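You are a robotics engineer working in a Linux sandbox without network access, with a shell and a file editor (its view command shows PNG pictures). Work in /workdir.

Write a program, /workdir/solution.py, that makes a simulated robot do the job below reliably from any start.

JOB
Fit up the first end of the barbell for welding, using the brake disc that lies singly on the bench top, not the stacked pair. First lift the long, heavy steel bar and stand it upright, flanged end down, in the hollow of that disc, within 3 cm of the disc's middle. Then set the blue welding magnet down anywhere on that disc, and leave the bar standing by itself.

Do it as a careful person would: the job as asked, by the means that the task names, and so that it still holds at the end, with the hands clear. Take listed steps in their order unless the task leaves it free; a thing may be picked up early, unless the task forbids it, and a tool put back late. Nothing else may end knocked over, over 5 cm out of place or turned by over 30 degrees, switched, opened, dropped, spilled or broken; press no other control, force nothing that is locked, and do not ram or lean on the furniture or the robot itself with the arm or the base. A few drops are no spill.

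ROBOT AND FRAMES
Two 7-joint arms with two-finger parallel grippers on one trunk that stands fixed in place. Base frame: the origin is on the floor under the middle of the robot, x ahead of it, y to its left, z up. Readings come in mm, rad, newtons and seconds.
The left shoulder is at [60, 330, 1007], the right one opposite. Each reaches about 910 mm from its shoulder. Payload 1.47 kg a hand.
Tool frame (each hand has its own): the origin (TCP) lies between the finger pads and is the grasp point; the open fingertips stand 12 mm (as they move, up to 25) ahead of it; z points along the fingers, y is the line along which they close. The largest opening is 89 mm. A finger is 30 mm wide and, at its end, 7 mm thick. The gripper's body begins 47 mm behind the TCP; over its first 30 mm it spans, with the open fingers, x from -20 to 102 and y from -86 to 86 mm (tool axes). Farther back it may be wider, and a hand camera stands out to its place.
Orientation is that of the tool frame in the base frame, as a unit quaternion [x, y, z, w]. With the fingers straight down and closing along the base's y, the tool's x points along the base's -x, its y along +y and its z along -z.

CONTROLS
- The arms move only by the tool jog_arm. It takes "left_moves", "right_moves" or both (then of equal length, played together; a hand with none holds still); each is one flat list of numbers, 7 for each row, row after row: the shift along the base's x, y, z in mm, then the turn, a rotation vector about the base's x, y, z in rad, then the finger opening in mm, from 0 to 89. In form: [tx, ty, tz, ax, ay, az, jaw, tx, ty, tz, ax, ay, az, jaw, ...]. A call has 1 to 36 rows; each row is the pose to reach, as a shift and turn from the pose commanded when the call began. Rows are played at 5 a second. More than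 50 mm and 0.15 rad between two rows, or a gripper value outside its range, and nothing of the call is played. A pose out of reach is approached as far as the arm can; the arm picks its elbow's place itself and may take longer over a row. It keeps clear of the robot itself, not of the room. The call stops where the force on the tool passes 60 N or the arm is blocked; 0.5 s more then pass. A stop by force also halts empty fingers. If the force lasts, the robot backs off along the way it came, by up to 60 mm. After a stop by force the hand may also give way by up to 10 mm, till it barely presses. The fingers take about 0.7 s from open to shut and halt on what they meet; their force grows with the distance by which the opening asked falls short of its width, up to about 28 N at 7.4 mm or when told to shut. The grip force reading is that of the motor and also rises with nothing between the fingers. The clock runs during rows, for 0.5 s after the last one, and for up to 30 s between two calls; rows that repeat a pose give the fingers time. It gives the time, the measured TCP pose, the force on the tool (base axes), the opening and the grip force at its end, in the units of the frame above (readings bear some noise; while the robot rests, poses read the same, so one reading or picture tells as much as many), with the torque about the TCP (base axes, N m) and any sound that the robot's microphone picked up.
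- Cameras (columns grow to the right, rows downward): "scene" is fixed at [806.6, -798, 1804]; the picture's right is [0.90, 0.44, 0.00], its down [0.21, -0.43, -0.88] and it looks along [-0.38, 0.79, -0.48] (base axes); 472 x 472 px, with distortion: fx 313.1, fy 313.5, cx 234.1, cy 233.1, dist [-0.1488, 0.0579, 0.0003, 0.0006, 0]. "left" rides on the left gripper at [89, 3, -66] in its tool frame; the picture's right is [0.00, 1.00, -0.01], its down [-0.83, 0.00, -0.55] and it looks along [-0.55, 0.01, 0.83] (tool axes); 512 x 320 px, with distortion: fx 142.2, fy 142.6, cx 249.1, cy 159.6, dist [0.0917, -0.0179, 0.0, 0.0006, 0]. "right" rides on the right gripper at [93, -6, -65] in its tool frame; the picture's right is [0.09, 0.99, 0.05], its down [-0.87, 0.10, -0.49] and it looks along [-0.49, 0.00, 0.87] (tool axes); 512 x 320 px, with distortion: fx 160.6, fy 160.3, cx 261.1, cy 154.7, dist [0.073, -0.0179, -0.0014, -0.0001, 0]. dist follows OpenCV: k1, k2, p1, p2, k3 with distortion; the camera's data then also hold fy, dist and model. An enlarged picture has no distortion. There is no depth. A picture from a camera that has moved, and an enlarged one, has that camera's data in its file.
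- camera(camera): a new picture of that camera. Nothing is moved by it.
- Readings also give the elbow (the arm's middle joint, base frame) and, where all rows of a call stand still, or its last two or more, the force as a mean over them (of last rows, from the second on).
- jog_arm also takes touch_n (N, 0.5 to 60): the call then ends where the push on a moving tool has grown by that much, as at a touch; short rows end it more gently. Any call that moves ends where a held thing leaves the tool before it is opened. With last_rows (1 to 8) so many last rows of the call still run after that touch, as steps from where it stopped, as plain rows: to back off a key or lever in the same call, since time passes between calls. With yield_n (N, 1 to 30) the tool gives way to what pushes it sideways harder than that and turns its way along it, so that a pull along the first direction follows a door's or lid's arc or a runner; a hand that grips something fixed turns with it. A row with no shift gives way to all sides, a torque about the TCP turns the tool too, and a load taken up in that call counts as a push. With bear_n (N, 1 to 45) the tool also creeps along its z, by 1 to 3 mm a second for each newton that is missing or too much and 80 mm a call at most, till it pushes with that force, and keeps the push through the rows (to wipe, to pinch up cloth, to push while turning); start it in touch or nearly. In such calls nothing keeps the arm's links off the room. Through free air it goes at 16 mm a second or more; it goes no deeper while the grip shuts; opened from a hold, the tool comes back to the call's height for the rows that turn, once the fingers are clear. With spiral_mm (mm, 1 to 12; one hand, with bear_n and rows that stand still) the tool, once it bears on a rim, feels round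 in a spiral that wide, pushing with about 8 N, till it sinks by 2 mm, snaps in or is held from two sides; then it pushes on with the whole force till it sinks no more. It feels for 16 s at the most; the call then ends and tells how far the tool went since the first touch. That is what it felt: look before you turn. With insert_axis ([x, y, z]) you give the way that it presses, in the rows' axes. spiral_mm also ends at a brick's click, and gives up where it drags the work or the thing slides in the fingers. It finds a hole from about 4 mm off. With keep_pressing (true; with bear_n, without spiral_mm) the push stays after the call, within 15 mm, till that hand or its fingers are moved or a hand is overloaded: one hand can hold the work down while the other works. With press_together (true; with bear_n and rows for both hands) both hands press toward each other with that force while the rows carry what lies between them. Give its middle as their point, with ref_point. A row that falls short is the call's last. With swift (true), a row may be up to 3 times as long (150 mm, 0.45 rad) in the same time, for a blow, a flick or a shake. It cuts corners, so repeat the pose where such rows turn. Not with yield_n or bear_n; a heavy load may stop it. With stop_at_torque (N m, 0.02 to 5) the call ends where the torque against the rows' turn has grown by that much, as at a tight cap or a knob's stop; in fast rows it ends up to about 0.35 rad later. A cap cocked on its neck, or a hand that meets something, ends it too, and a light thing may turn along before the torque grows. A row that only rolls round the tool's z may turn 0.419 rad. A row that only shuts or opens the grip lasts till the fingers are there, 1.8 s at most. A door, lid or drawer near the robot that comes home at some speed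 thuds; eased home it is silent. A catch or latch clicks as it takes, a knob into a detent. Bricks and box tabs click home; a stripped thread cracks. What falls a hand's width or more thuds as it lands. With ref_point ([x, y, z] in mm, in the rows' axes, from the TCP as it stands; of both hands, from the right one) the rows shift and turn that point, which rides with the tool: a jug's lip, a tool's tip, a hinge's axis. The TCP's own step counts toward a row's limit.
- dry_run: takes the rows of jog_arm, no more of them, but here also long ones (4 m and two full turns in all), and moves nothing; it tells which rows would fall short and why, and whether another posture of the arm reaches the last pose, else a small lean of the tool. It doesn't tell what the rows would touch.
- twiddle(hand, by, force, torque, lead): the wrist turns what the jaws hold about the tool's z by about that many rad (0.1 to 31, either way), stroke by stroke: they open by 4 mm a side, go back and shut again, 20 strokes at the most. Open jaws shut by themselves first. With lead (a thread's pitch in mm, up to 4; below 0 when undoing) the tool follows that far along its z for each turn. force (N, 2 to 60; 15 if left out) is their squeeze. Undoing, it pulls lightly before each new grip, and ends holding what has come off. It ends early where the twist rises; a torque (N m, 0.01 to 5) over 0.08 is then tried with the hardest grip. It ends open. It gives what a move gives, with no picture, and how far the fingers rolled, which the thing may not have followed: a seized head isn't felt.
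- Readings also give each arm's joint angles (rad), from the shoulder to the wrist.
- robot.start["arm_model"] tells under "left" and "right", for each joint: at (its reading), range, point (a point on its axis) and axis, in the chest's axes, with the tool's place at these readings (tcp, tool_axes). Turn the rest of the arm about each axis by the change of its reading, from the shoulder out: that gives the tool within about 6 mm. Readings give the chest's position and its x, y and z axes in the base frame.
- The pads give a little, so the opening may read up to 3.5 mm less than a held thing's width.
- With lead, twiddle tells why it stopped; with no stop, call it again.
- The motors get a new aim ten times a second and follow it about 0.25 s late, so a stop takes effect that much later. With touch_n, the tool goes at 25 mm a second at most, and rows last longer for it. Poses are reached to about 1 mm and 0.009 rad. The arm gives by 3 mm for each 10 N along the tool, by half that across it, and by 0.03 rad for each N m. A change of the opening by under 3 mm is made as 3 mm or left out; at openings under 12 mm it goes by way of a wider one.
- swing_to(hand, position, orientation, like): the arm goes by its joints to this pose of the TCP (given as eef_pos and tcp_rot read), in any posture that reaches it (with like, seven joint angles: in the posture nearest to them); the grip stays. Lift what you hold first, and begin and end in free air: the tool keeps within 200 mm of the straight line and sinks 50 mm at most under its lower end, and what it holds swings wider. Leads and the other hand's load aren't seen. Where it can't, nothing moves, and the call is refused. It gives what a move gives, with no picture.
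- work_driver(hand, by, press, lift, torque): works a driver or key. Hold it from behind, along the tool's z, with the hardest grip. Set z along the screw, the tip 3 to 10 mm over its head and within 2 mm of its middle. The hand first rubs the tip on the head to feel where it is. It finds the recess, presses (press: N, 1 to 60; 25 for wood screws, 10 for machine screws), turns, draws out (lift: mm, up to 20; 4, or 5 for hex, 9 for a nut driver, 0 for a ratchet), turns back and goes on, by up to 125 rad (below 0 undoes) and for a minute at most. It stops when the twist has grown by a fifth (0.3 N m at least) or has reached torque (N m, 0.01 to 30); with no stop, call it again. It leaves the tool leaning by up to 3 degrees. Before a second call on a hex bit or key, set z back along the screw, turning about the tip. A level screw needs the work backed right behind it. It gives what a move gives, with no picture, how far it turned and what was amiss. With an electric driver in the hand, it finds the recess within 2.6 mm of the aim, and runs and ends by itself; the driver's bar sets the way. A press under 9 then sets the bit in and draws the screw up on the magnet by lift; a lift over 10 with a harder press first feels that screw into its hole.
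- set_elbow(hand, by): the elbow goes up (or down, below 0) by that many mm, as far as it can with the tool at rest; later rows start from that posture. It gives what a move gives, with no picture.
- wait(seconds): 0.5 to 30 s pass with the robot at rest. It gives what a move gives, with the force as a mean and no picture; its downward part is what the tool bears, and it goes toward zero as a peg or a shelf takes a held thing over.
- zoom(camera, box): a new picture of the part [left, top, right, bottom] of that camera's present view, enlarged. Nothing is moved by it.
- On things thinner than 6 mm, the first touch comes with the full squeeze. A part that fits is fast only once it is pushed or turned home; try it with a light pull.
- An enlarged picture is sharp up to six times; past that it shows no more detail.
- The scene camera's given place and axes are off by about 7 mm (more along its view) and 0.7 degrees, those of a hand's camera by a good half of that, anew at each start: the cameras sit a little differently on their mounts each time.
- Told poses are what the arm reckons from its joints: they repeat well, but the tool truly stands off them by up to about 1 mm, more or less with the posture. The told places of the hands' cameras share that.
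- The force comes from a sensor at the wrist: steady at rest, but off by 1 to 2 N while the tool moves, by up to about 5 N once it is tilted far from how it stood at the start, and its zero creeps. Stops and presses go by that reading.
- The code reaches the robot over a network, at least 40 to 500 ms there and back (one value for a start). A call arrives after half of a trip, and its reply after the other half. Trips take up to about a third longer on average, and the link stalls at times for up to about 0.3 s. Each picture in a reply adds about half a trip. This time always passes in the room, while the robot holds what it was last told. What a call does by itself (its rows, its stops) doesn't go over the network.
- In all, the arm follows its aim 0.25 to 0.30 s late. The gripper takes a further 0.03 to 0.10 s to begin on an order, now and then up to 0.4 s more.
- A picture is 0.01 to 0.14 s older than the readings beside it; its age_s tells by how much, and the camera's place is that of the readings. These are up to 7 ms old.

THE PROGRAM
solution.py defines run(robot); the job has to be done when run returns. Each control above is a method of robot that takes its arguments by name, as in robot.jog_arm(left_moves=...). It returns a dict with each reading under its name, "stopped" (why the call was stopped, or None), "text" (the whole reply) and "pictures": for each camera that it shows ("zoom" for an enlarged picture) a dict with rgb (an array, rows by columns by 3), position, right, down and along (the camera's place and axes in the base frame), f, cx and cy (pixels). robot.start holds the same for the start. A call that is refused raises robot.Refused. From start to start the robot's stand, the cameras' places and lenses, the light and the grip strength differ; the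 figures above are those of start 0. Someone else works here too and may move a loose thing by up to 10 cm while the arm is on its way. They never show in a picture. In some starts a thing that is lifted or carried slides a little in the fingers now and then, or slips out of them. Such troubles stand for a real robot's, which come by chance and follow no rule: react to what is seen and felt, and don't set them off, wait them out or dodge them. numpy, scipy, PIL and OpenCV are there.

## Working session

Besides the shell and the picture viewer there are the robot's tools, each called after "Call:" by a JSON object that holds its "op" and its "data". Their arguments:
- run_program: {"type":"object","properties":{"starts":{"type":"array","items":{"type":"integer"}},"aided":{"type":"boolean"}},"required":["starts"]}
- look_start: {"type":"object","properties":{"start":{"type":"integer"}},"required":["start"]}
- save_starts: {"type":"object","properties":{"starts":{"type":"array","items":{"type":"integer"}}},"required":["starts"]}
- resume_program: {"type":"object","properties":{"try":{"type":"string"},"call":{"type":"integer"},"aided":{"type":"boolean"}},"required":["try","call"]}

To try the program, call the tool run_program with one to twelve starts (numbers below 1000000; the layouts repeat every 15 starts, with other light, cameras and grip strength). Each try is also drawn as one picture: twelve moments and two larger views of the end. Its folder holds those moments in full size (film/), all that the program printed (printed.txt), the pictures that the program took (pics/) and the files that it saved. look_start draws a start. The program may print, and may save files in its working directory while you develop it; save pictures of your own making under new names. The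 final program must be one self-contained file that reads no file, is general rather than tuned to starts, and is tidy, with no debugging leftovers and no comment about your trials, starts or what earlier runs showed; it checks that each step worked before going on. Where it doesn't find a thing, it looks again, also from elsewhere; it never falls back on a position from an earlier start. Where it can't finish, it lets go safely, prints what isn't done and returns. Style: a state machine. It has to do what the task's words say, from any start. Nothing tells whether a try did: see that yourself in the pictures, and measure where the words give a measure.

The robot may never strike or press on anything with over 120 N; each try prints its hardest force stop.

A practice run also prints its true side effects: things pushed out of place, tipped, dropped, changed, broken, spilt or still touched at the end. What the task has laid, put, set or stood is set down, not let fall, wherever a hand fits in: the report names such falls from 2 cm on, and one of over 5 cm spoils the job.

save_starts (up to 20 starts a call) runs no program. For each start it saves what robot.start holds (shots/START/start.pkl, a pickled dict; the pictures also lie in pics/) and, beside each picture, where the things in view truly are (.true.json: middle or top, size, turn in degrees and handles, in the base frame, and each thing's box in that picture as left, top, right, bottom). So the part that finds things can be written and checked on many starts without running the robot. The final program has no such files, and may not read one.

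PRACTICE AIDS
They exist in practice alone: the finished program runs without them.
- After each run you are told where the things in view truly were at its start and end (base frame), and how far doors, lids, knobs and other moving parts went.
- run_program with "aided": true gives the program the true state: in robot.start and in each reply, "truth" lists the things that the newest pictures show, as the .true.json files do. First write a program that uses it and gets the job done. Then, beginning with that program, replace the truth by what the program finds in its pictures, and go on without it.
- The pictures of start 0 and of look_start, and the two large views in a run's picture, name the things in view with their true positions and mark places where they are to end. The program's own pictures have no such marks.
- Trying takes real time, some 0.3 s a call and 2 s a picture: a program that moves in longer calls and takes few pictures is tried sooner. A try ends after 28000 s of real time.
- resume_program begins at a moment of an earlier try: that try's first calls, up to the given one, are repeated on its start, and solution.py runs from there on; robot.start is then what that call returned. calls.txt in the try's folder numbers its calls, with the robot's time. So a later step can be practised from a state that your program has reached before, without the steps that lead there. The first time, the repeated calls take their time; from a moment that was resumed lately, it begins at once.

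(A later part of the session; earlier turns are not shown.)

```bash
cd /workdir && sed -n 300,348p dev/src/60_job.py; cat dev/src/50_body.py; cat dev/devlog.py; cat dev/e14.py
```

```text
            if moved is None:
                moved = world.track("bar", views + body.look("scene"))
            if not self.holding and (moved is None or moved > 15):
                self._back_off(hands, self.STAND_OFF - gap)
                return State.SURVEY if moved is None else State.PLAN_HOLDS
            if not body.jog({hand: body.toward(hand, *self._hold_pose(hand, closer)) for hand in hands}, step=8):
                self._back_off(hands)
                return State.REACH_BAR
        return State.GRIP_BAR

    def grip_bar(self):
        body, width = self.body, 2 * self.world.bar.radius
        hands = [hand for hand in self.holds if hand not in self.holding]
        body.tare(hands)
        body.grip(hands, width + 12)
        body.grip(hands, 0)
        if not all(width / 2 < body.width(hand) < width + 6 for hand in hands):
            body.grip(hands, OPEN)
            self._back_off(hands)
            return State.REACH_BAR
        self.holding = list(self.holds)
        return State.LIFT_BAR

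    def _hangs(self):
        """Whether the hands bear the whole bar."""
        load = self.body.load(*self.holding)
        self.weight = max(self.weight, load)
        return load > max(8, 0.75 * self.weight)

    def _renew_upper_hold(self):
        """If the bar has slid through the upper hand, loosen that and run it down the bar again."""
        body, upper = self.body, self.upper
        slid = body.position(upper)[2] - self.holds[upper].z
        if len(self.holding) > 1 and slid > 15:
            slack, move = 10, body.toward(upper, *self._hold_pose(upper))
        elif slid > 40:
            slack, move = 4, body.toward(upper, body.position(upper) - slid * UP)
        else:
            return
        body.grip([upper], body.width(upper) + slack)
        body.jog({upper: move}, step=6)
        body.grip([upper], 0)

    def lift_bar(self):
        """Ease the foot off its support, draw it clear of the disc's edge if it stood beside that, and lift."""
        body, world = self.body, self.world
        way = world.off_centre()
        on_disc = span(way) < world.disc.radius + 6
        self._renew_upper_hold()


# ------------------------------------------------------------------ the robot

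class Trouble(Exception):
    """A step of the job cannot be done."""


def other(hand):
    return HANDS[hand == "left"]


class Body:
    """The robot's controls and its latest readings."""

    def __init__(self, robot, world):
        self.robot, self.world, self.readings = robot, world, robot.start
        chest = np.array(robot.start["chest position"])
        self.arms = {hand: Arm(robot.start["arm_model"][hand], chest) for hand in HANDS}
        self.jaws = dict.fromkeys(HANDS, OPEN)
        self.tares = {}

    def read(self, hand, name):
        return np.array(self.readings[f"{hand}_{name}"], float)

    def position(self, hand):
        return self.read(hand, "eef_pos")

    def axes(self, hand):
        return Rotation.from_quat(self.read(hand, "tcp_rot")).as_matrix()

    def ahead(self, hand):
        return heading(bearing(self.axes(hand)[:, 2]))

    def joints(self, hand):
        return self.read(hand, "joint angles")

    def width(self, hand):
        return float(self.read(hand, "width"))

    def rest(self, seconds=0.5):
        self.readings = self.robot.wait(seconds=seconds)

    def tare(self, hands):
        self.rest()
        self.tares.update({hand: (self.read(hand, "ft_force"), self.read(hand, "torque")) for hand in hands})

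    def force(self, hand):
        return self.read(hand, "ft_force") - self.tares[hand][0]

    def torque(self, hand):
        return self.read(hand, "torque") - self.tares[hand][1]

    def load(self, *hands):
        """Weight that the hands have taken up since they were tared."""
        return -sum(self.force(hand)[2] for hand in hands)

    def view(self, camera, picture):
        return make_view(camera, picture, self.world.mounts, self.arms, self.readings)

    def look(self, *cameras):
        return [self.view(camera, self.robot.camera(camera=camera)["pictures"][camera]) for camera in cameras]

    def close_up(self, view, points):
        """An enlarged view of the points, by a camera that still stands as it did for view."""
        pixels = np.clip(view.project(points), 0, view.grey.shape[::-1])
        box = np.append(pixels.min(axis=0), pixels.max(axis=0)).astype(int).tolist()
        try:
            return self.view(view.camera, self.robot.zoom(camera=view.camera, box=box)["pictures"]["zoom"])
        except self.robot.Refused:
            return view

    def toward(self, hand, position, axes=None):
        """The move (shift and turn, six numbers) that takes the hand to a pose."""
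        twist = np.zeros(3) if axes is None else turn_between(self.axes(hand), axes)
        return np.append(position - self.position(hand), twist)

    def _rows(self, rows):
        return {f"{hand}_moves": [float(value) for row in own for value in (*row, self.jaws[hand])]
                for hand, own in rows.items()}

    def reaches(self, moves):
        rows = self._rows({hand: [move] for hand, move in moves.items()})
        return "every row is in reach" in self.robot.dry_run(**rows)["text"]

    def jog(self, moves, step=25, pause=0, **options):
        """Make each hand's move in rows of step mm; true if it neither stopped nor fell short."""
        count = int(max(max(np.linalg.norm(move[:3]) / step, np.linalg.norm(move[3:]) / min(0.12, step / 200))
                        for move in moves.values())) + 1
        for done in range(0, count, 30):
            shares = np.arange(1, min(30, count - done) + 1) / count
            shares = np.append(shares, [shares[-1]] * pause)
            rows = {hand: np.outer(shares, move) for hand, move in moves.items()}
            self.readings = self.robot.jog_arm(**self._rows(rows), **options)
            if self.readings["stopped"] or "out of reach" in self.readings["text"]:
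                return False
        return True

    def shift(self, hands, shift, **options):
        return self.jog({hand: np.append(shift, np.zeros(3)) for hand in hands}, **options)

    def pivot(self, hand, point, twist):
        """Turn the hand by a small rotation vector about a point."""
        shift = (turn(twist) - np.eye(3)) @ (self.position(hand) - point)
        return self.jog({hand: np.append(shift, twist)}, step=4)

    def grip(self, hands, opening, pause=0):
        self.jaws.update(dict.fromkeys(hands, opening))
        self.shift(hands, np.zeros(3), pause=pause)

    def room(self, hand, joints):
        """Least gap between the arm in that posture and the bar or the other arm."""
        balls, others = self.arms[hand].balls(joints), self.arms[other(hand)].balls(self.joints(other(hand)))
        gaps = (np.linalg.norm(balls[:, None, :3] - others[:, :3], axis=-1) - others[:, 3]).min(axis=1)
        bar = self.world.bar
        if bar:
            gaps = np.minimum(gaps, span(balls[:, :3] - bar.axis_at(balls[:, 2])) - bar.radius)
        return (gaps - balls[:, 3]).min()

    def drawn_in(self, hand, outward, pitch=0.45):
        """Posture with the hand high up and close to its shoulder."""
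        arm = self.arms[hand]
        return arm.posture(arm.around(outward, 200 + 60 * np.cos(pitch), arm.shoulder[2] + 450 - 70 * pitch), pitch)

    def route(self, hand, goal):
        """Postures by way of which the arm gets to goal with room to spare; None if there are none."""
        arm, start = self.arms[hand], self.joints(hand)
        needed = min(40, self.room(hand, start) - 5, self.room(hand, goal) - 5)
        here, there = arm.outward(self.position(hand)), arm.outward(arm.forward(goal)[0])
        for detour in ([], [(there, 0.45)], [(here, 0.45)], [(here, 0.45), (there, 0.45)],
                       [(here, DOWNWARD), (there, DOWNWARD)]):
            stops = [start, *(self.drawn_in(hand, *stop) for stop in detour), goal]
            legs = list(zip(stops, stops[1:]))
            if all(self.room(hand, joints) > needed for leg in legs for joints in arm.path(*leg, 0.1)):
                return [joints for leg in legs for joints in arm.path(*leg, 0.55)]
        return None

    def travel(self, hand, *goals):
        """Take the arm to the first of these postures that it can get to."""
        for goal in goals:
            route = goal is not None and self.room(hand, goal) > 25 and self.route(hand, goal)
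            if route and all(self._hop(hand, joints) for joints in route):
                return
        raise Trouble(f"the {hand} arm finds no free way")

    def _hop(self, hand, joints):
        """Move the tool to where that posture has it; then set the joints right, if they have strayed."""
        position, axes, _, _ = self.arms[hand].forward(joints)
        move = self.toward(hand, position, axes)
        if np.linalg.norm(move[:3]) < 10 and np.linalg.norm(move[3:]) < 0.04:
            return True
        self.jog({hand: move})
        if not self.readings["stopped"] and np.abs(self.joints(hand) - joints).max() > 0.3:
            with contextlib.suppress(self.robot.Refused):
                self.readings = self.robot.swing_to(hand=hand, position=position.tolist(), like=joints.tolist(),
                                                    orientation=Rotation.from_matrix(axes).as_quat().tolist())
        return not self.readings["stopped"] and np.linalg.norm(self.position(hand) - position) < 15

    def park(self, hand):
        self.travel(hand, *(self.drawn_in(hand, outward) for outward in (0.0, 0.5, -0.5)))

    def watch(self, hand, target):
        """Bring a hand's camera to a near, free view of target."""
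        arm, lowest = self.arms[hand], max(self.world.bench + 300, self.arms[hand].shoulder[2] + 130)
        distance, outward = span(target - arm.shoulder), arm.outward(target)
        radii, postures = np.linspace(np.clip(distance - 200, 280, 720), 280, 6), []
        for z, radius in itertools.product(lowest + np.array([0, 100, 200]), radii):
            dip = np.arctan2(z + 100 - target[2], distance - radius + 20)
            postures.append(arm.posture(arm.around(outward, radius, z), max(dip - 0.62, -0.8)))
        self.travel(hand, *postures, self.drawn_in(hand, outward))


# ---- development logging (not part of the final program)
import pickle as _pk, time as _tm
np.set_printoptions(precision=1,suppress=True,linewidth=200)
class _Spy:
    def __init__(s,r):
        s.r=r; s.start=r.start; s.Refused=r.Refused; s.f=open('log.txt','w'); s.T={}; s.was={}; s.n=0; s.k=0; s.last=r.start; s.state='start'; s.note(r.start); s.job=None
        _pk.dump(r.start,open('start.pkl','wb'))
    def log(s,*a): print(*a,file=s.f,flush=True)
    def note(s,o):
        for t in o.get('truth',[]):
            if t['name']=='brake disc' and 'rusty disc hub' in s.T and np.hypot(*(np.array(t['centre'])-s.T['rusty disc hub']['top'])[:2])>120: s.T['disc2']=t; continue
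            s.T[t['name']]=t
        now={}
        for k,n in(('bar','steel barbell bar'),('mag','welding magnet'),('disc','brake disc'),('disc2','disc2')):
            if n in s.T: t=s.T[n]; now[k]=(*t['centre'],t['foot_top_z'][0],t['yaw'] if k!='bar' else 0,t['tilt'])
        d={k:v for k,v in now.items() if v!=s.was.get(k)}; s.was=now
        return ' '.join(k+'('+' '.join(f'{x:.0f}' for x in v)+')' for k,v in d.items())
    def __getattr__(s,name):
        def call(**k):
            s.k+=1
            try: o=getattr(s.r,name)(**k)
            except s.Refused as e: s.log(s.k,name,'REFUSED',e); raise
            tr=s.note(o); f=lambda v,n=1:' '.join(f'{x:.{n}f}' for x in v)
            if name in('camera','zoom'):
                s.n+=1; c=k['camera']
                _pk.dump(dict(pic=list(o['pictures'].values())[0],cam=c,T=dict(s.T),last={a:b for a,b in s.last.items() if a!='pictures'}),open(f'p{s.n:03d}_{s.state}_{c}.pkl','wb'))
                if tr: s.log(s.k,'pic',tr)
                return o
            extra=' '.join(x for x in o['text'].split('\n') if not x.startswith(('left_','right_','time','chest','left joints','right joints'))).replace('the force on the tool changed by as much as was asked','TOUCH').split('; the commanded pose now')[0][:150]
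            if name=='dry_run': s.log(s.k,'dry',extra); return o
            s.last=o; hs=[h for h in HANDS if h+'_moves' in k or k.get('hand')==h] or (s.job.holding or ([s.job.picker] if s.job.picker else list(s.job.holds)))
            line=f"{s.k} {name[:5]} {o['time']:.0f}s"
            for h in hs:
                t=s.job.body.tares.get(h,(0,0))
                line+=f" |{h[0]} {f(o[h+'_eef_pos'],0)}"
                if name=='swing_to': line+=' q '+f(o[h+'_joint angles'])
                else: line+=f" F {f(np.array(o[h+'_ft_force'])-t[0])} T {f(np.array(o[h+'_torque'])-t[1],2)} w{o[h+'_width']}"
            if s.job.holding and len(s.job.holding)==len(s.job.holds) and all(h in s.job.anchors for h in s.job.holding):
                keep=s.job.body.readings; s.job.body.readings=o; a,b=s.job._felt(); s.job.body.readings=keep; line+=f" felt {f(a[:2])} lean {f(b[:2]*57.3)}"
            s.log(line,tr,extra); return o
        return call
def run(robot):
    spy=_Spy(robot); job=Job(spy); spy.job=job; w=job.world; seq=[]
    def wrapstate(n):
        m=getattr(job,n)
        def g():
            spy.state=n; seq.append(n); spy.log('==',n,'pic',spy.n); r=m()
            if n=='plan_holds': spy.log(job.holds,'len',w.bar_length,'bench',w.bench)
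            return r
        setattr(job,n,g)
    for st in State:
        if st.value: wrapstate(st.value)
    def wrapw(n):
        m=getattr(w,n)
        def g(*a,**k):
            t=_tm.time(); r=m(*a,**k); names=[a[0]] if n=='track' else ['bar'] if n=='gauge_bar' else ['magnet'] if n=='find_magnet' else ['bar','disc','magnet']
            V=a[1] if n=='track' else a[0]; o=''
            for x in names:
                th=getattr(w,x)
                if th: o+=f" {x}[{''.join(q.view.camera[0] for q in th.sightings if q.view in V)}/{len(th.sightings)}] "+' '.join(f'{v:.1f}' for v in th.state*([1,1,1,57.3,1] if x=='magnet' else [1,1,1,1,57.3,57.3]))
            spy.log('   ',n,f'p{spy.n}',round(float(r),1) if isinstance(r,float) else r,o,f'c{w.cost:.0f} {_tm.time()-t:.0f}s'); return r
        setattr(w,n,g)
    for n in('track','gauge_bar','find_all','find_magnet'): wrapw(n)
    fd=w.find_disc
    def fdl(*a):
        t=_tm.time(); r=fd(*a); spy.log('    find_disc',f'p{spy.n}',r and (r.state*[1,1,1,1,57.3,57.3],''.join(q.view.camera[0] for q in r.sightings)),f'{_tm.time()-t:.0f}s'); return r
    w.find_disc=fdl
    oc=w.off_centre
    def off(views=()):
        r=oc(views)
        if views:
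            t=(np.array(spy.T['rusty disc hub']['top'])-spy.T['steel barbell bar']['centre'])[:2] if spy.T else ''
            spy.log('    SEAT',r[:2],'coarse',oc()[:2],'true',t); seq.append('('+'_'.join(f'{span(r):.1f}'+'c'*int((r==oc()).all()))+'_)')
        return r
    w.off_centre=off
    try: job.run()
    finally: print(' '.join(''.join(p[:2] for p in n.split('_')) for n in seq))

_init=Job.__init__
def _init2(job,robot):
    _init(job,robot); w=job.world
    rng=np.random.default_rng(int(np.asarray(robot.start['pictures']['scene']['rgb']).sum()))
    plan={}
    def off():
        return rng.uniform(45,100)*heading(rng.uniform(-np.pi,np.pi))
    # name: (state after which the belief goes stale, number of blind looks)
    plan={'bar':['plan_holds',int(rng.integers(0,2)),off()],'disc':['plan_holds',int(rng.integers(0,2)),off()],'magnet':['find_magnet',int(rng.integers(0,2)),off()]}
    blind={}
    print({k:(v[1],v[2][:2].round().tolist()) for k,v in plan.items()})
    tr=w.track
    def track(name,*a,**k):
        if blind.get(name,0)>0: blind[name]-=1; return 0.0
        return tr(name,*a,**k)
    w.track=track
    def hook(n):
        m=getattr(job,n)
        def g():
            r=m()
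            for name in list(plan):
                st,nb,o=plan[name]
                if st==n and not (name=='disc' and job.visits[State.PLAN_HOLDS]<2):
                    th=getattr(w,name); s=th.state.copy(); s[:3]+=o
                    w.replace(name,type(th)(s,np.maximum(th.spread*0.5,1e-3))); blind[name]=nb; del plan[name]
            return r
        setattr(job,n,g)
    hook('plan_holds'); hook('find_magnet')
Job.__init__=_init2
```

```bash
cd /workdir && cat dev/src/10_geometry.py dev/src/20_view.py dev/src/40_world.py
```

```text
"""Stand the steel bar in the hollow of the single brake disc, then set the welding magnet on that disc.

`Job` is the state machine, `Body` wraps the robot's controls and `World` holds what the cameras
have shown. Lengths are in mm, angles in rad and forces in N, all in the base frame.
"""

import collections
import contextlib
import enum
import itertools

import cv2
import numpy as np
from scipy import ndimage, optimize, signal
from scipy.spatial.transform import Rotation

HANDS = ("left", "right")
UP = np.array([0.0, 0.0, 1.0])
DOWNWARD = np.pi / 2        # pitch of a tool whose fingers point straight down
OPEN = 89.0                 # widest finger opening
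PALM = 47.0                 # distance of the gripper's body behind the TCP


# ------------------------------------------------------------------ geometry

def heading(angle):
    """Level unit vector(s) at that angle from the base's x axis."""
    return np.stack([np.cos(angle), np.sin(angle), np.zeros_like(angle)], axis=-1)


def bearing(vector):
    return np.arctan2(vector[1], vector[0])


def span(vector):
    """Length of the level part of the vector(s)."""
    return np.hypot(vector[..., 0], vector[..., 1])


def at_height(point, z):
    return np.array([point[0], point[1], z], float)


def wrap(angle):
    return (angle + np.pi) % (2 * np.pi) - np.pi


def turn(vector):
    return Rotation.from_rotvec(vector).as_matrix()


def turn_between(start, end):
    return Rotation.from_matrix(end @ start.T).as_rotvec()


def tool_axes(yaw, pitch):
    """Tool axes with the fingers toward yaw, dipped by pitch, and the camera on top."""
    z = heading(yaw) * np.cos(pitch) - UP * np.sin(pitch)
    x = heading(yaw) * np.sin(pitch) + UP * np.cos(pitch)
    return np.column_stack([x, np.cross(z, x), z])


def level_grid(centre, half, step):
    """Square of points around centre at its height, indexed [x, y]."""
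    ticks = np.arange(-round(half / step), round(half / step) + 1) * step
    x, y = np.meshgrid(ticks, ticks, indexing="ij")
    return centre + np.stack([x, y, np.zeros_like(x)], axis=-1)


class Arm:
    """Kinematics and rough shape of one arm."""

    # Balls (x, y, z, radius) in the tool frame that cover the hand and the wrist.
    HAND = np.array([[0, 45, -5, 22], [0, -45, -5, 22], [0, 55, -55, 35], [0, -55, -55, 35],
                     [85, 0, -72, 32], [0, 0, -105, 55], [0, 0, -170, 48], [0, 0, -245, 52]], float)
    FOLDED = 230        # least distance from the shoulder to the wrist

    def __init__(self, model, chest):
        self.zero = np.array(model["at"])
        self.limits = np.array(model["range"])
        self.points = np.array(model["point"]) + chest
        self.axes = np.array(model["axis"])
        self.axes /= np.linalg.norm(self.axes, axis=1, keepdims=True)
        self.tcp = np.array(model["tcp"]) + chest
        self.tool = Rotation.from_matrix(np.array(model["tool_axes"]).T).as_matrix()
        self.shoulder = self.points[0]
        tcp, axes, points, _ = self.forward(np.zeros(7))
        self.wrist = (points[4] - tcp) @ axes
        self.stretch = np.linalg.norm(points[3] - points[0]) + np.linalg.norm(points[4] - points[3]) - 12

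    def forward(self, joints):
        """TCP, tool axes, joint points and joint axes in that posture."""
        rot, shift, points, axes = np.eye(3), np.zeros(3), [], []
        turns = turn(self.axes * (joints - self.zero)[:, None])
        for point, axis, own in zip(self.points, self.axes, turns):
            points.append(rot @ point + shift)
            axes.append(rot @ axis)
            rot = rot @ own
            shift = points[-1] - rot @ point
        return rot @ self.tcp + shift, rot @ self.tool, np.array(points), np.array(axes)

    def solve(self, position, axes, seed):
        """Posture near seed for that pose (any orientation if axes is None); None if there is none."""
        joints = np.clip(seed, self.limits[:, 0] + 0.2, self.limits[:, 1] - 0.2)
        for _ in range(60):
            tcp, tool, points, joint_axes = self.forward(joints)
            error, jacobian = (position - tcp) / 300, np.cross(joint_axes, tcp - points).T / 300
            if axes is not None:
                error, jacobian = np.append(error, turn_between(tool, axes)), np.vstack([jacobian, joint_axes.T])
            if np.linalg.norm(error) < 1e-3:
                return joints
            change = jacobian.T @ np.linalg.solve(jacobian @ jacobian.T + 0.003 * np.eye(len(error)), error)
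            joints = joints + change * min(1, 0.3 / np.abs(change).max())
            joints = np.clip(joints, self.limits[:, 0] + 0.2, self.limits[:, 1] - 0.2)
        return None

    def outward(self, position):
        return bearing(position - self.shoulder)

    def posture(self, position, pitch, yaw=None):
        """Elbow-up posture for that TCP position; the tool faces away from the shoulder unless yaw is given."""
        outward = self.outward(position)
        yaw = outward if yaw is None else yaw
        sense = np.sign(self.axes[0, 2])
        seed = [sense * outward, 0, 0, 1.5, 0, pitch, sense * wrap(outward - yaw)]
        return self.solve(position, tool_axes(yaw, pitch), seed)

    def around(self, outward, radius, z):
        return at_height(self.shoulder + radius * heading(outward), z)

    def heights(self, distance, pitch):
        """Least and greatest height of the outward-facing tool at that distance from the shoulder."""
        forward, _, up = tool_axes(0.0, pitch) @ self.wrist
        rise = np.square([self.FOLDED, self.stretch]) - (distance + forward) ** 2
        return np.where(rise > 0, self.shoulder[2] - up + np.sqrt(np.abs(rise)), 0)

    def path(self, start, goal, step):
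        """Postures from start to goal, about step rad apart, that keep the TCP on a straight line."""
        count = int(np.abs((goal - start) * [1, 1, 1, 1, 1, 1, 0.5]).max() / step) + 2
        line = np.linspace(self.forward(start)[0], self.forward(goal)[0], count)
        seeds = np.linspace(start, goal, count)
        postures = [self.solve(position, None, seed) for position, seed in zip(line, seeds)]
        return [seed if posture is None else posture for posture, seed in zip(postures, seeds)][1:]

    def balls(self, joints):
        """Balls (x, y, z, radius) that cover the hand, then the rest of the arm."""
        tcp, axes, points, joint_axes = self.forward(joints)
        bend = points[4] - joint_axes[4] * ((points[4] - points[3]) @ joint_axes[4])
        links = np.vstack([np.linspace(points[4], bend, 7), np.linspace(points[3], points[0], 6),
                           np.linspace(points[0], points[0] - 240 * UP, 4)])
        return np.vstack([np.column_stack([tcp + self.HAND[:, :3] @ axes.T, self.HAND[:, 3]]),
                          np.column_stack([links, np.full(len(links), 62.0)])])


# ------------------------------------------------------------------ pictures

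class View:
    """One picture, with its camera model and a mask of what the robot itself hides."""

    def __init__(self, camera, picture, mounts):
        self.camera, self.mounts = camera, mounts
        self.told_origin = np.array(picture["position"], float)
        self.told_axes = np.column_stack([picture["right"], picture["down"], picture["along"]])
        self.focal = np.array([picture["f"], picture.get("fy", picture["f"])])
        self.centre = np.array([picture["cx"], picture["cy"]])
        dist = picture.get("dist")
        self.dist = np.zeros(5) if dist is None else np.array(dist, float)
        rgb = cv2.GaussianBlur(np.asarray(picture["rgb"], np.float32), (0, 0), 0.6)
        self.grey = rgb.mean(axis=2)
        self.shade = np.log(self.grey + 12)
        red, green, blue = np.moveaxis((rgb + 4) / np.median((rgb + 4) / (self.grey[..., None] + 4), axis=(0, 1)), 2, 0)
        unclipped = np.clip((238 - rgb[..., :2].max(axis=2)) / 25, 0, 1)      # glare has no colour
        self.blue = (blue - np.maximum(red, 0.5 * (red + green))) * unclipped
        self.blueness = self.blue / (blue + 20)
        self.clear = np.full(self.grey.shape, np.inf)      # how far each pixel sees before it meets the robot

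        radii = np.linspace(0, 2.6, 261)
        bent = radii * self._bulge(radii ** 2)
        self.widest = radii[np.argmax(bent)]
        self.unbend = bent[radii <= self.widest], radii[radii <= self.widest]

    def _bulge(self, r2):
        return 1 + r2 * (self.dist[0] + r2 * (self.dist[1] + r2 * self.dist[4]))

    def pose(self):
        """Origin and axes of the camera, with the estimated error of its mount taken out."""
        error = self.mounts[self.camera]
        return self.told_origin + self.told_axes @ error[:3], self.told_axes @ turn(error[3:])

    @property
    def origin(self):
        return self.pose()[0]

    def local(self, points):
        origin, axes = self.pose()
        return (points - origin) @ axes

    def pixel_size(self, point):
        """Millimetres that one pixel covers at that point."""
        return max(self.local(point)[2], 0.5 * np.linalg.norm(point - self.origin)) / self.focal[0]

    def project(self, points):
        """Pixels of the points; far off the picture for those that the lens cannot show."""
        local = self.local(points)
        depth = np.maximum(local[..., 2], 1e-3)
        x, y = np.clip(local[..., 0] / depth, -9, 9), np.clip(local[..., 1] / depth, -9, 9)
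        r2, (p1, p2) = x * x + y * y, self.dist[2:4]
        bulge = self._bulge(r2)
        bent = np.stack([x * bulge + 2 * p1 * x * y + p2 * (r2 + 2 * x * x),
                         y * bulge + 2 * p2 * x * y + p1 * (r2 + 2 * y * y)], axis=-1)
        return np.where((r2 < self.widest ** 2)[..., None], bent * self.focal + self.centre, -1e4)

    def rays(self, pixels):
        """Unit directions in the base frame through the pixels."""
        bent = (pixels - self.centre) / self.focal
        radius = np.linalg.norm(bent, axis=-1, keepdims=True) + 1e-9
        local = np.concatenate([bent * np.interp(radius, *self.unbend) / radius, np.ones_like(radius)], axis=-1)
        return (local / np.linalg.norm(local, axis=-1, keepdims=True)) @ self.pose()[1].T

    def sample(self, channel, points):
        """Values of a channel where the points show; NaN where they do not."""
        where = self.project(points).reshape(-1, 2).T[::-1]
        values = ndimage.map_coordinates(channel, where, order=1, cval=np.nan).reshape(points.shape[:-1])
        clear = ndimage.map_coordinates(self.clear, where, order=0).reshape(points.shape[:-1])
        return np.where(np.linalg.norm(points - self.origin, axis=-1) < clear, values, np.nan)

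    def shows(self, points):
        return np.isfinite(self.sample(self.grey, points))

    def mask_robot(self, balls, own_hand=None):
        """Hide the robot's balls, and the gripper (tcp, axes, opening) that carries this camera."""
        rows, columns = self.grey.shape
        v, u = np.mgrid[1.5:rows:4, 1.5:columns:4]
        rays = self.rays(np.stack([u, v], axis=-1))
        offsets = balls[:, :3] - self.origin
        along = rays @ offsets.T
        inside = balls[:, 3] ** 2 - (offsets ** 2).sum(axis=1) + along ** 2
        clear = np.where((along > 0) & (inside > 0), along - np.sqrt(np.abs(inside)), np.inf).min(axis=-1)
        if own_hand:
            tcp, axes, opening = own_hand
            eye, local, gap = (self.origin - tcp) @ axes, rays @ axes + 1e-9, opening / 2
            boxes = [[[-22, -58, -200], [22, 58, -45]], [[-40, -40, -200], [50, 40, -50]]]
            for side in (1, -1):
                boxes += [[[-17, side * (gap - 3), -45], [17, side * (gap + 11), 27 - 0.28 * gap]],
                          [[-20, side * (gap - 6), -110], [20, side * (gap + 44), -32]]]
            for box in np.array(boxes):
                first, second = (box[0] - eye) / local, (box[1] - eye) / local
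                enter, leave = np.minimum(first, second).max(axis=-1), np.maximum(first, second).min(axis=-1)
                clear[(leave > enter) & (leave > 0)] = 0
        self.clear = cv2.resize(clear, (columns, rows), interpolation=cv2.INTER_NEAREST)


def make_view(camera, picture, mounts, arms, readings):
    view = View(camera, picture, mounts)
    balls, own_hand = [], None
    for hand, arm in arms.items():
        cover = arm.balls(np.array(readings[hand + "_joint angles"]))
        if hand == camera:
            cover = cover[len(Arm.HAND):]
            own_hand = (np.array(readings[hand + "_eef_pos"]),
                        Rotation.from_quat(readings[hand + "_tcp_rot"]).as_matrix(), readings[hand + "_width"])
        balls.append(cover)
    view.mask_robot(np.vstack(balls), own_hand)
    return view


# ------------------------------------------------------------------ the world as seen

class World:
    """Where the things are and how the cameras sit on their mounts, fitted to all sightings together."""

    MOUNT_DOUBT = {"left": [3, 3, 4, 0.006, 0.006, 0.006], "right": [3, 3, 4, 0.006, 0.006, 0.006],
                   "scene": [6, 6, 9, 0.011, 0.011, 0.011]}
    SURPRISE = 14       # growth of the fit's cost from which a sighting contradicts the earlier ones

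    def __init__(self):
        self.mounts = {camera: np.zeros(6) for camera in self.MOUNT_DOUBT}
        self.magnet = self.disc = self.bar = None
        self.former = []            # things at places that they have left; they still calibrate the cameras
        self.gauge = None           # the magnet as first found, which gives the height of the bench
        self.bar_length = 700.0     # at the least
        self.bar_raised = 0.0       # height of its foot above the bench, at the most
        self.cost = 0.0

    @property
    def bench(self):
        return self.gauge.bottom

    @property
    def bar_ends(self):
        return self.bench + self.bar_raised, self.bench + self.bar_length

    def adjust(self, *extra):
        """Fit things and mounts; the growth of the cost since the last fit."""
        things = [thing for thing in (self.magnet, self.disc, self.bar, *self.former, *extra) if thing]
        cuts = np.cumsum([6] * len(self.mounts) + [len(thing.state) for thing in things])[:-1]
        prior = np.concatenate([np.zeros(6 * len(self.mounts))] + [thing.prior for thing in things])
        doubt = np.concatenate([*self.MOUNT_DOUBT.values()] + [thing.doubt for thing in things])
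        now = np.concatenate([*self.mounts.values()] + [thing.state for thing in things])

        def residuals(scaled):
            parts = np.split(prior + scaled * doubt, cuts)
            self.mounts.update(zip(self.MOUNT_DOUBT, parts))
            for thing, state in zip(things, parts[len(self.mounts):]):
                thing.state = state
            return np.concatenate([scaled] + [sighting.residuals(thing, thing.state)
                                              for thing in things for sighting in thing.sightings])

        fit = optimize.least_squares(residuals, (now - prior) / doubt, method="lm", ftol=1e-3)
        residuals(fit.x)
        spread = np.sqrt(np.diag(np.linalg.inv(fit.jac.T @ fit.jac))) * doubt
        for thing, part in zip(things, np.split(spread, cuts)[len(self.mounts):]):
            thing.spread = part
        growth, self.cost = fit.cost - self.cost, fit.cost
        return growth

    def spot(self, thing, view, reach=140):
        if isinstance(thing, Bar):
            return thing.spot(view, self.bar_ends, reach)
        return thing.spot(view, reach)

    def _accept(self, thing, sightings, *extra):
        """Add the sightings to the thing unless they contradict what is known."""
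        thing.sightings += sightings
        if self.adjust(*extra) < self.SURPRISE:
            return True
        del thing.sightings[-len(sightings):]
        self.adjust()
        return False

    def track(self, name, views, reach=140):
        """Look for a known thing in new views; how far it lies from where it was taken to be, or None."""
        thing = getattr(self, name)
        before = thing.place
        sightings = [s for s in (self.spot(thing, view, reach) for view in views) if s]
        sightings.sort(key=lambda sighting: sighting.blur.mean())
        for count in range(len(sightings), 0, -1):
            for group in map(list, itertools.combinations(sightings, count)):
                if self._accept(thing, group):
                    return span(thing.place - before)
                moved = thing.renewed(group[0].state)
                if count >= thing.VIEWS_NEEDED and self._accept(moved, group, moved):
                    self.replace(name, moved)
                    return span(moved.place - before)
        return None

    def replace(self, name, thing):
        old = getattr(self, name)
        if old and (old is self.gauge or len(old.sightings) > 3):
            self.former.append(old)
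        setattr(self, name, thing)
        self.adjust()

    def gauge_bar(self, views, pivot, doubt):
        """Measure anew the axis of the bar, which passes near pivot; true if the views fix its lean."""
        lean = self.bar.likeliest_lean(views, pivot, self.bar_ends)
        bar = self.bar.renewed([*pivot, 0, *lean], doubt)
        if not self._confirm(bar, views, 12) or bar.spread[4:].max() > 0.012:
            return False
        self.replace("bar", bar)
        return True

    def off_centre(self, close_ups=()):
        """Way from the bar's foot to the disc's middle, refined by close-ups that show the flange in the hollow."""
        way = at_height(self.disc.place - self.bar.axis_at(self.bench), 0)
        seen = [self.disc.way_to_middle(view, self.bench) for view in close_ups]
        return np.mean([fine for fine in seen if fine is not None and span(fine - way) < 9] or [way], axis=0)

    def measure_bar(self, views):
        """Follow the standing bar upward as far as the views show it."""
        lengths = np.arange(100, 1600, 10)
        axis = self.bar.axis_at(self.bench + lengths)
        score = np.cumsum(np.nansum([Bar.darkness(view, axis, self.bar.radius) - 0.4 for view in views], axis=0))
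        self.bar_length = max(self.bar_length, lengths[score.argmax()])

    def _confirm(self, thing, views, reach):
        """Gather sightings of a candidate; true if views from different places agree on it."""
        for _ in range(2):
            thing.sightings = [s for s in (self.spot(thing, view, reach) for view in views) if s]
            while len(thing.sightings) > 1:
                self.adjust(thing)
                costs = [(sighting.residuals(thing, thing.state) ** 2).sum() / 2 for sighting in thing.sightings]
                if max(costs) < self.SURPRISE / 2:
                    break
                thing.sightings.pop(int(np.argmax(costs)))
        self.adjust()
        return len(thing.sightings) > 1 and thing.uncertainty() < 20

    def find_magnet(self, views):
        rays = [(view.origin, ray) for view in views for ray in Magnet.blue_rays(view)]
        places = []
        for (a, u), (b, v) in itertools.combinations(rays, 2):
            if np.linalg.norm(a - b) > 100 and abs(u @ v) < 0.99:
                s, t = np.linalg.lstsq(np.column_stack([u, -v]), b - a, rcond=None)[0]
                place, gap = (a + s * u + b + t * v) / 2, np.linalg.norm(a + s * u - b - t * v)
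                if gap < 10 + 0.02 * (s + t) and 600 < place[2] < 1200 and span(place) < 1100:
                    places.append((gap, place))
        tried, found = [], []
        for _, place in sorted(places, key=lambda entry: entry[0]):
            if all(np.linalg.norm(place - other) > 50 for other in tried):
                tried.append(place)
                magnet = Magnet([*place, 0, 67], Magnet.UNKNOWN)
                first = next((s for s in (magnet.spot(view, 60) for view in views) if s), None)
                if first:
                    magnet = Magnet([*place, first.state[3], 67], Magnet.UNKNOWN)
                    if self._confirm(magnet, views, 60):
                        found.append(magnet)
        if found:
            self.replace("magnet", max(found, key=lambda magnet: len(magnet.sightings)))
            self.gauge = self.gauge or self.magnet
        return bool(found)

    def _peaks(self, grid, maps, views, count):
        """The places that the views' evidence maps favour most, allowing for the cameras' errors."""
        step = grid[1, 0, 0] - grid[0, 0, 0]
        total = sum(ndimage.maximum_filter(values, 1 + 2 * round((24 if view.camera == "scene" else 10) / step))
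                    for values, view in zip(maps, views))
        total = ndimage.gaussian_filter(total, 1.0)
        for _ in range(count):
            place = grid[np.unravel_index(total.argmax(), total.shape)]
            total[span(grid - place) < 80] = -np.inf
            yield place

    def find_disc(self, views, near=(500, 100), reach=750):
        """The best seen disc in that range that rests on the bench with its hollow up; None if there is none."""
        centre = at_height(near, self.bench + 45)
        grid = level_grid(centre, reach + 170, 4.0)
        maps = [Disc.evidence(view, grid, Disc.RADII).max(axis=0) * (span(grid - centre) < reach) for view in views]
        for place in self._peaks(grid, maps, views, 4):
            disc = Disc.likeliest(views, place)
            if self._confirm(disc, views, 45):
                height = disc.place[2] - self.bench - 0.5 * disc.radius * span(disc.lean)
                hollowness = [disc.hollowness(sighting.view, 0.5 * height) for sighting in disc.sightings]
                if 0.2 < height / disc.radius < 0.48 and max(np.nan_to_num(hollowness)) > 0.25:
                    return disc
        return None

    def find_bar(self, views):
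        grid = level_grid(np.array([500, 100, self.bench + 450]), 900, 6.0)[80:-70]
        heights = self.bench + np.linspace(50, 780, 18)
        maps = [Bar.evidence(view, grid, heights, 15) for view in views]
        for place in self._peaks(grid, maps, views, 3):
            bar = Bar([*place, 15, 0, 0], Bar.UNKNOWN)
            if self._confirm(bar, views, 40):
                self.bar = bar
                break
        self.adjust()

    def find_all(self, views):
        """Search the views for what has not been found yet; the names of what is still missing."""
        if not self.magnet:
            self.find_magnet(views)
        if self.gauge and not self.bar:
            self.find_bar(views)
        if self.gauge and not self.disc:
            self.replace("disc", self.find_disc(views))
        return [name for name in ("bar", "disc", "magnet") if not getattr(self, name)]
```

```bash
cd /workdir && cat dev/src/30_things.py; ls runs | tail -50
```

```text
# ------------------------------------------------------------------ things

class Thing:
    """A thing at one place: a vector of parameters, a prior on it and the sightings of it.

    A kind of thing can `spot` itself in a view near a guess, which gives the parameters that
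    explain that view alone; `marks` are the points that stand for such a sighting, and `misfit`
    tells in mm how far the rays to them pass from the thing with other parameters.
    """

    VIEWS_NEEDED = 1        # to tell where it has been moved to

    def __init__(self, guess, doubt):
        self.state = np.array(guess, float)
        self.prior, self.doubt = self.state.copy(), np.array(doubt, float)
        self.spread = self.doubt.copy()
        self.sightings = []

    @property
    def place(self):
        return self.state[:3].copy()

    def uncertainty(self):
        return np.hypot(*self.spread[:2])

    def renewed(self, guess, doubt=None):
        """The same thing at another place; parameters with a doubt of 0 are carried over."""
        doubt = np.array(doubt or self.MOVED, float)
        return type(self)(np.where(doubt > 0, guess, self.state), np.where(doubt > 0, doubt, self.spread))

    def sighting(self, view, state, marks):
        blur = np.hypot(self.NOISE[0], self.NOISE[1] * np.array([view.pixel_size(mark) for mark in marks]))
        return Sighting(view, state, view.local(marks), blur)


class Sighting:
    def __init__(self, view, state, local, blur):
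        self.view, self.state, self.local, self.blur = view, state, local, blur

    def residuals(self, thing, state):
        origin, axes = self.view.pose()
        return (thing.misfit(state, origin, self.local @ axes.T).T / self.blur).ravel()


def cut_plane(origin, rays, point, normal=UP):
    return origin + rays * (((point - origin) @ normal) / (rays @ normal))[..., None]


def best_run(values):
    """The slice of the values that has the greatest sum."""
    total = np.cumsum(np.append(0, values))
    end = np.argmax(total - np.minimum.accumulate(total))
    return slice(np.argmin(total[:end + 1]), end)


def ring_evidence(view, grid, patterns, contrast):
    """For each pattern of rings (radius, width) and each grid point, how well edges run round it like that."""
    step = np.linalg.norm(grid[1, 0] - grid[0, 0])
    shade = ndimage.gaussian_filter(view.sample(view.shade, grid), max(0.7, 0.5 / step), truncate=2)
    slope = np.nan_to_num(np.gradient(shade, axis=0) + 1j * np.gradient(shade, axis=1)) / step
    field = slope ** 2 / (np.abs(slope) ** 2 + contrast ** 2)
    maps = []
    for pattern in patterns:
        offsets = level_grid(np.zeros(3), max(radius + 3.3 * width for radius, width in pattern), step)
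        rings = [np.exp(-0.5 * ((span(offsets) - radius) / width) ** 2) for radius, width in pattern]
        kernel = np.mean([ring / ring.sum() for ring in rings], axis=0)
        kernel = kernel * np.exp(-2j * np.arctan2(offsets[..., 1], offsets[..., 0]))
        maps.append(signal.fftconvolve(field, kernel, mode="same").real)
    return np.array(maps)


class Magnet(Thing):
    """State: middle of the top face (x, y, z), bearing of the tip, width from the back to the tip."""

    OUTLINE = np.array([[-0.5, -0.76], [-0.12, -0.76], [0.5, -0.13], [0.5, 0.13], [-0.12, 0.76], [-0.5, 0.76]])
    AREA, CENTROID, THICKNESS = 1.13, -0.085, 0.205     # in units of the width
    BLUE = 0.19
    UNKNOWN = [200, 200, 200, 3, 8]
    MOVED = [200, 200, 0, 3, 0]
    NOISE = (1.5, 0.8)

    @property
    def bottom(self):
        return self.state[2] - self.THICKNESS * self.state[4]

    @classmethod
    def corners(cls, state):
        along, across = heading(state[3]), heading(state[3] + np.pi / 2)
        return state[:3] + state[4] * cls.OUTLINE @ np.array([along, across])

    def misfit(self, state, origin, rays):
        return (cut_plane(origin, rays, state[:3]) - self.corners(state))[:, :2]

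    @staticmethod
    def blue_rays(view):
        """Rays to the middles of the blue patches of a view."""
        _, _, stats, middles = cv2.connectedComponentsWithStats((view.blueness > Magnet.BLUE).astype(np.uint8))
        rays = view.rays(middles[1:][stats[1:, cv2.CC_STAT_AREA] >= 20])
        return rays[rays[:, 2] < -0.15]

    def spot(self, view, reach=140):
        places = cut_plane(view.origin, self.blue_rays(view), self.place)
        fits = [self._fit(view, place) for place in places if span(place - self.place) < reach]
        error, state = min(fits, key=lambda fit: fit[0], default=(1, None))
        return self.sighting(view, state, self.corners(state)) if error < 0.075 else None

    def _fit(self, view, place):
        """Share of the blue patch at that place that the best outline leaves unexplained, and its state."""
        width, step = self.state[4], 2.0
        grid = level_grid(place, 1.25 * width, step).reshape(-1, 3)
        blue, blueness = view.sample(view.blue, grid), view.sample(view.blueness, grid)
        core = (blueness > self.BLUE) & (span(grid - place) < 0.5 * width)
        if core.sum() < 150:
            return 1, None
        seen = np.isfinite(blue)
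        blue, blueness = blue - np.clip(np.nanmedian(blue), None, 0), blueness - np.nanpercentile(blueness, 45)
        mask = np.minimum(blue / np.percentile(blue[core], 30),
                          1.3 * blueness / max(np.median(blueness[core]), 0.1) - 0.1)
        grid, mask = grid[seen], np.clip(1.4 * mask[seen] - 0.2, 0, 1)
        softness = 1.5 + 1.5 * view.pixel_size(place)

        def state_of(p):
            return np.array([p[0], p[1], place[2], p[2], p[3]])

        def difference(p):
            corners = self.corners(state_of(p))
            inward = np.cross(UP, np.roll(corners, -1, axis=0) - corners)
            inward /= np.linalg.norm(inward, axis=1, keepdims=True)
            depth = (grid @ inward.T - (corners * inward).sum(axis=1)).min(axis=1)
            return np.clip(0.5 + depth / softness, 0, 1) - mask

        middle = mask @ grid / mask.sum()
        starts = [np.array([*(middle - self.CENTROID * width * heading(yaw))[:2], yaw, width])
                  for yaw in np.linspace(-np.pi, np.pi, 24, endpoint=False)]
        best = optimize.least_squares(difference, min(starts, key=lambda p: (difference(p) ** 2).sum()),
                                      x_scale=[1, 1, 0.02, 1], max_nfev=25)
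        state = state_of(best.x)
        if not 0.75 < state[4] / width < 1.3 or view.shows(self.corners(state)).sum() < 5:
            return 1, None
        return 2 * best.cost * step ** 2 / (self.AREA * state[4] ** 2), state


class Round(Thing):
    """State: a point of the axis (x, y, z), radius, lean of the axis toward x and y."""

    @property
    def radius(self):
        return self.state[3]

    @property
    def lean(self):
        return np.array([*self.state[4:], 0])


class Disc(Round):
    """Its place is the middle of its upper rim."""

    HOLLOW, FLOOR, FLANGE = 0.575, 0.485, 0.28      # radii, in units of the disc's; the last is of the bar's foot
    RADII = np.arange(104, 150, 5)
    PROPPED = 0.17                                  # least lean that can be told from none
    UNKNOWN = [200, 200, 60, 30, 0.002, 0.002]
    MOVED = [200, 200, 0, 0, 0, 0]
    NOISE = (2.0, 1.0)

    @staticmethod
    def frame(state):
        return turn([-state[5], state[4], 0])

    @classmethod
    def circle(cls, state, share=1.0, count=4, depth=0.0):
        ring = heading(np.arange(count) * 2 * np.pi / count) * state[3]
        return state[:3] + (np.multiply.outer(share, ring) - depth * UP) @ cls.frame(state).T

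    def misfit(self, state, origin, rays):
        hits = cut_plane(origin, rays, state[:3], self.frame(state)[:, 2])
        return np.linalg.norm(hits - state[:3], axis=1) - state[3]

    @staticmethod
    def evidence(view, grid, radii):
        """For each radius and grid point, how well edges run round it where a disc has its rims."""
        return ring_evidence(view, grid, [[(radius, 3), (0.63 * radius, 5)] for radius in radii], 0.008)

    @classmethod
    def likeliest(cls, views, place):
        """A disc near that place, level or propped up at one side, as the views speak for most."""
        def state_of(lean):
            return np.array([*(place + 60 * span(lean) * UP), cls.RADII.mean(), *lean[:2]])

        def support(lean):
            state = state_of(lean)
            grid = state[:3] + level_grid(np.zeros(3), 200, 4.0) @ cls.frame(state).T
            return sum((cls.evidence(view, grid, cls.RADII) * (span(grid - place) < 45)).max() for view in views)

        lean = level = np.zeros(3)
        for step in (0.2, 0.1, 0.04):
            lean = max(level_grid(lean, step, step).reshape(-1, 3), key=support)
        propped = span(lean) > cls.PROPPED and support(lean) > 1.08 * support(level)
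        return cls(state_of(lean if propped else level), cls.UNKNOWN)

    def spot(self, view, reach=140):
        grid = self.place + level_grid(np.zeros(3), reach + 1.2 * self.radius, 2.5) @ self.frame(self.state).T
        slack = 0.02 + min(0.1, 2 * self.spread[3] / self.radius)
        radii = self.radius * np.linspace(1 - slack, 1 + slack, 1 + 2 * round(slack / 0.02))
        score = self.evidence(view, grid, radii) * (span(grid - self.place) < reach)
        size, *cell = np.unravel_index(score.argmax(), score.shape)
        state = np.array([*grid[tuple(cell)], radii[size], *self.state[4:]])
        seen = view.shows(self.circle(state, np.array([0.63, 1.0]), 36)).mean()
        if seen < 0.6 or score.max() < 0.5 * seen:
            return None
        state = self._fit_rim(view, state)
        return self.sighting(view, state, self.circle(state))

    def _fit_rim(self, view, state):
        reach = 4 + view.pixel_size(state[:3])
        offsets = np.linspace(-reach, reach, 25)
        points = self.circle(state, 1 + offsets / state[3], 90)
        edge = np.abs(np.gradient(ndimage.gaussian_filter(view.sample(view.shade, points), (1.5, 1)), axis=0))
        seen = np.isfinite(edge).all(axis=0)
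        edge = np.nan_to_num(edge) * np.exp(-0.5 * (offsets / reach) ** 2)[:, None]
        frame = self.frame(state)
        rim = ((points[edge.argmax(axis=0), np.arange(90)][seen] - state[:3]) @ frame)[:, :2]
        x, y, radius = optimize.least_squares(lambda p: np.linalg.norm(rim - p[:2], axis=1) - p[2],
                                              [0, 0, state[3]], loss="cauchy").x
        return np.array([*(state[:3] + frame @ [x, y, 0]), radius, *state[4:]])

    def hollowness(self, view, depth):
        """How much brighter the floor of the hollow is than its wall; NaN if they don't show."""
        floor = view.sample(view.shade, self.circle(self.state, np.array([0.08, 0.2]), 16, depth))
        wall = view.sample(view.shade, self.circle(self.state, self.HOLLOW, 32))
        return np.median(floor) - np.median(wall)

    def _sharp_ring(self, view, near, share, reach):
        """Middle of a level ring of about that share of the radius; None if none shows clearly."""
        grid = level_grid(near, 1.1 * share * self.radius + reach, 0.5)
        patterns = [[(radius, 0.8)] for radius in (share + np.linspace(-0.024, 0.024, 11)) * self.radius]
        score = ring_evidence(view, grid, patterns, 0.04).max(axis=0) * (span(grid - near) < reach)
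        return grid[np.unravel_index(score.argmax(), score.shape)] if score.max() > 0.45 else None

    def way_to_middle(self, view, bench):
        """From the flange that lies in the hollow to the hollow's middle; None unless the view shows both."""
        floor = self._sharp_ring(view, at_height(self.place, bench + 0.14 * (self.place[2] - bench)), self.FLOOR, 25)
        flange = None if floor is None else self._sharp_ring(view, floor + 1.5 * UP, self.FLANGE, 28)
        return None if flange is None else at_height(floor - flange, 0)


class Bar(Round):
    """Its place is where its axis passes a fixed height."""

    UNKNOWN = [200, 200, 1e-3, 2, 0.002, 0.002]
    MOVED = [200, 200, 0, 0, 0.002, 0.002]
    LEANING = [200, 200, 1e-3, 0, 0.05, 0.05]
    HELD = [6, 6, 1e-3, 0, 0.05, 0.05]
    NOISE = (0.9, 0.6)
    VIEWS_NEEDED = 2

    def axis_at(self, z, state=None):
        state = self.state if state is None else state
        return state[:3] + np.multiply.outer(z - state[2], [*state[4:], 1])

    def misfit(self, state, origin, rays):
        normals = np.cross([*state[4:], 1], rays)
        normals /= np.linalg.norm(normals, axis=1, keepdims=True)
        return normals @ (origin - state[:3]) - np.array([-1, -1, 1, 1]) * state[3]

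    @staticmethod
    def darkness(view, points, radius):
        """0 to 1 for each point: is it in a dark upright stripe of that radius? NaN if hidden."""
        side = np.cross(UP, points - view.origin)
        side *= radius / (np.linalg.norm(side, axis=-1, keepdims=True) + 1e-9)
        a, b, c, d = view.sample(view.shade, points + np.multiply.outer([-1.5, -0.55, 0.55, 1.5], side))
        return np.clip(np.minimum(a - b, d - c) / 0.3, 0, 1)

    @classmethod
    def evidence(cls, view, grid, heights, radius, lean=0 * UP):
        """For each grid point, the number of heights that speak for a bar through it, less those against."""
        points = grid[..., None, :] + np.outer(heights - grid[0, 0, 2], UP + lean)
        return np.nansum(cls.darkness(view, points, radius) - 0.4, axis=-1)

    def likeliest_lean(self, views, pivot, ends):
        """The lean of a bar through pivot that the views speak for most."""
        leans = level_grid(np.zeros(3), 0.18, 0.006).reshape(-1, 3)
        rises = np.linspace(ends[0] + 60, ends[1] - 40, 30) - pivot[2]
        points = pivot + rises[:, None] * (UP + leans)[:, None]
        score = sum(np.nansum(self.darkness(view, points, self.radius) - 0.4, axis=-1) for view in views)
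        return leans[(score - 10 * span(leans)).argmax(), :2]

    def _shown(self, view, state, ends, count):
        """Points of the axis between ends that the view shows, evenly spread over the picture."""
        distance = span(self.axis_at(view.origin[2], state) - view.origin)
        elevations = np.linspace(*np.arctan2(np.add(ends, (60, -40)) - view.origin[2], distance), count)
        axis = self.axis_at(view.origin[2] + distance * np.tan(elevations), state)
        return axis[np.isfinite(self.darkness(view, axis, self.radius))]

    def spot(self, view, ends, reach=140):
        heights = self._shown(view, self.state, ends, 50)[:, 2]
        if len(heights) < 8:
            heights = np.linspace(ends[0] + 60, ends[1] - 40, 30)
        grid = level_grid(self.place, reach, 3.0)
        away = span(grid - self.place)
        score = self.evidence(view, grid, heights, self.radius, self.lean) * (1 - 0.4 * np.minimum(away / 30, 1))
        score -= away / 1000
        state = np.array([*grid[np.unravel_index(score.argmax(), score.shape)], *self.state[3:]])
        axis = self._shown(view, state, ends, 160)
        darkness = self.darkness(view, axis, self.radius)
        if score.max() >= 1.2 and len(axis) >= 25 and darkness.mean() >= 0.5:
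            return self._fit_edges(view, state, axis)
        part = axis[best_run(darkness - 0.55)]      # the rest may lie in front of something dark
        return self._fit_edges(view, state, part) if len(part) >= 30 and span(state - self.state) < 15 else None

    def _fit_edges(self, view, state, axis):
        side = heading(bearing(state[:3] - view.origin) + np.pi / 2)
        offsets = np.linspace(-0.4, 2.4, 113) * self.radius
        ends = axis[[0, -1]]
        share = (axis[:, 2] - ends[0, 2]) / (ends[1, 2] - ends[0, 2])
        blend = np.column_stack([1 - share, share])
        pixel = np.array([view.pixel_size(point) for point in axis])
        edges = []
        for sign in (-1, 1):
            grey = view.sample(view.grey, axis[:, None] + sign * np.outer(offsets, side))
            grey = ndimage.gaussian_filter1d(grey, 1.5, axis=1)
            rise = np.nan_to_num(np.gradient(grey, axis=1) / (np.nanmean(grey, axis=1, keepdims=True) + 12))
            rise = np.maximum(rise, 0)
            rise /= rise.max(axis=1, keepdims=True) + 0.02
            lines = np.array(list(itertools.product(range(16, 97, 2), repeat=2)))
            columns = np.rint(lines @ blend.T).astype(int)
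            line = offsets[columns[rise[np.arange(len(axis)), columns].sum(axis=1).argmax()]]
            rise *= np.abs(offsets - line[:, None]) < (1 + pixel)[:, None]
            found, weight = offsets[rise.argmax(axis=1)], rise.max(axis=1) / (0.5 + pixel)
            edges.append(sign * np.linalg.lstsq(blend * weight[:, None], found * weight, rcond=None)[0])
        if np.abs((edges[1] - edges[0]) / (2 * self.radius) - 1).max() > 0.45:
            return None
        return self.sighting(view, state, np.vstack([ends + np.outer(edge, side) for edge in edges]))
043_start164
044_start164
045_start164
046_start177
047_start164
047_start172
047_start177
047_start179
047_start192
047_start194
047_start207
047_start209
047_start222
047_start224
048_start405
048_start406
048_start407
048_start408
048_start409
048_start410
048_start411
048_start412
048_start413
048_start414
048_start415
048_start416
049_start417
049_start418
049_start419
049_start420
049_start421
049_start422
049_start423
049_start424
049_start425
049_start426
049_start427
049_start428
050_start180
050_start181
050_start182
050_start183
050_start184
050_start185
050_start187
050_start188
050_start189
050_start190
050_start237
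050_start239
```

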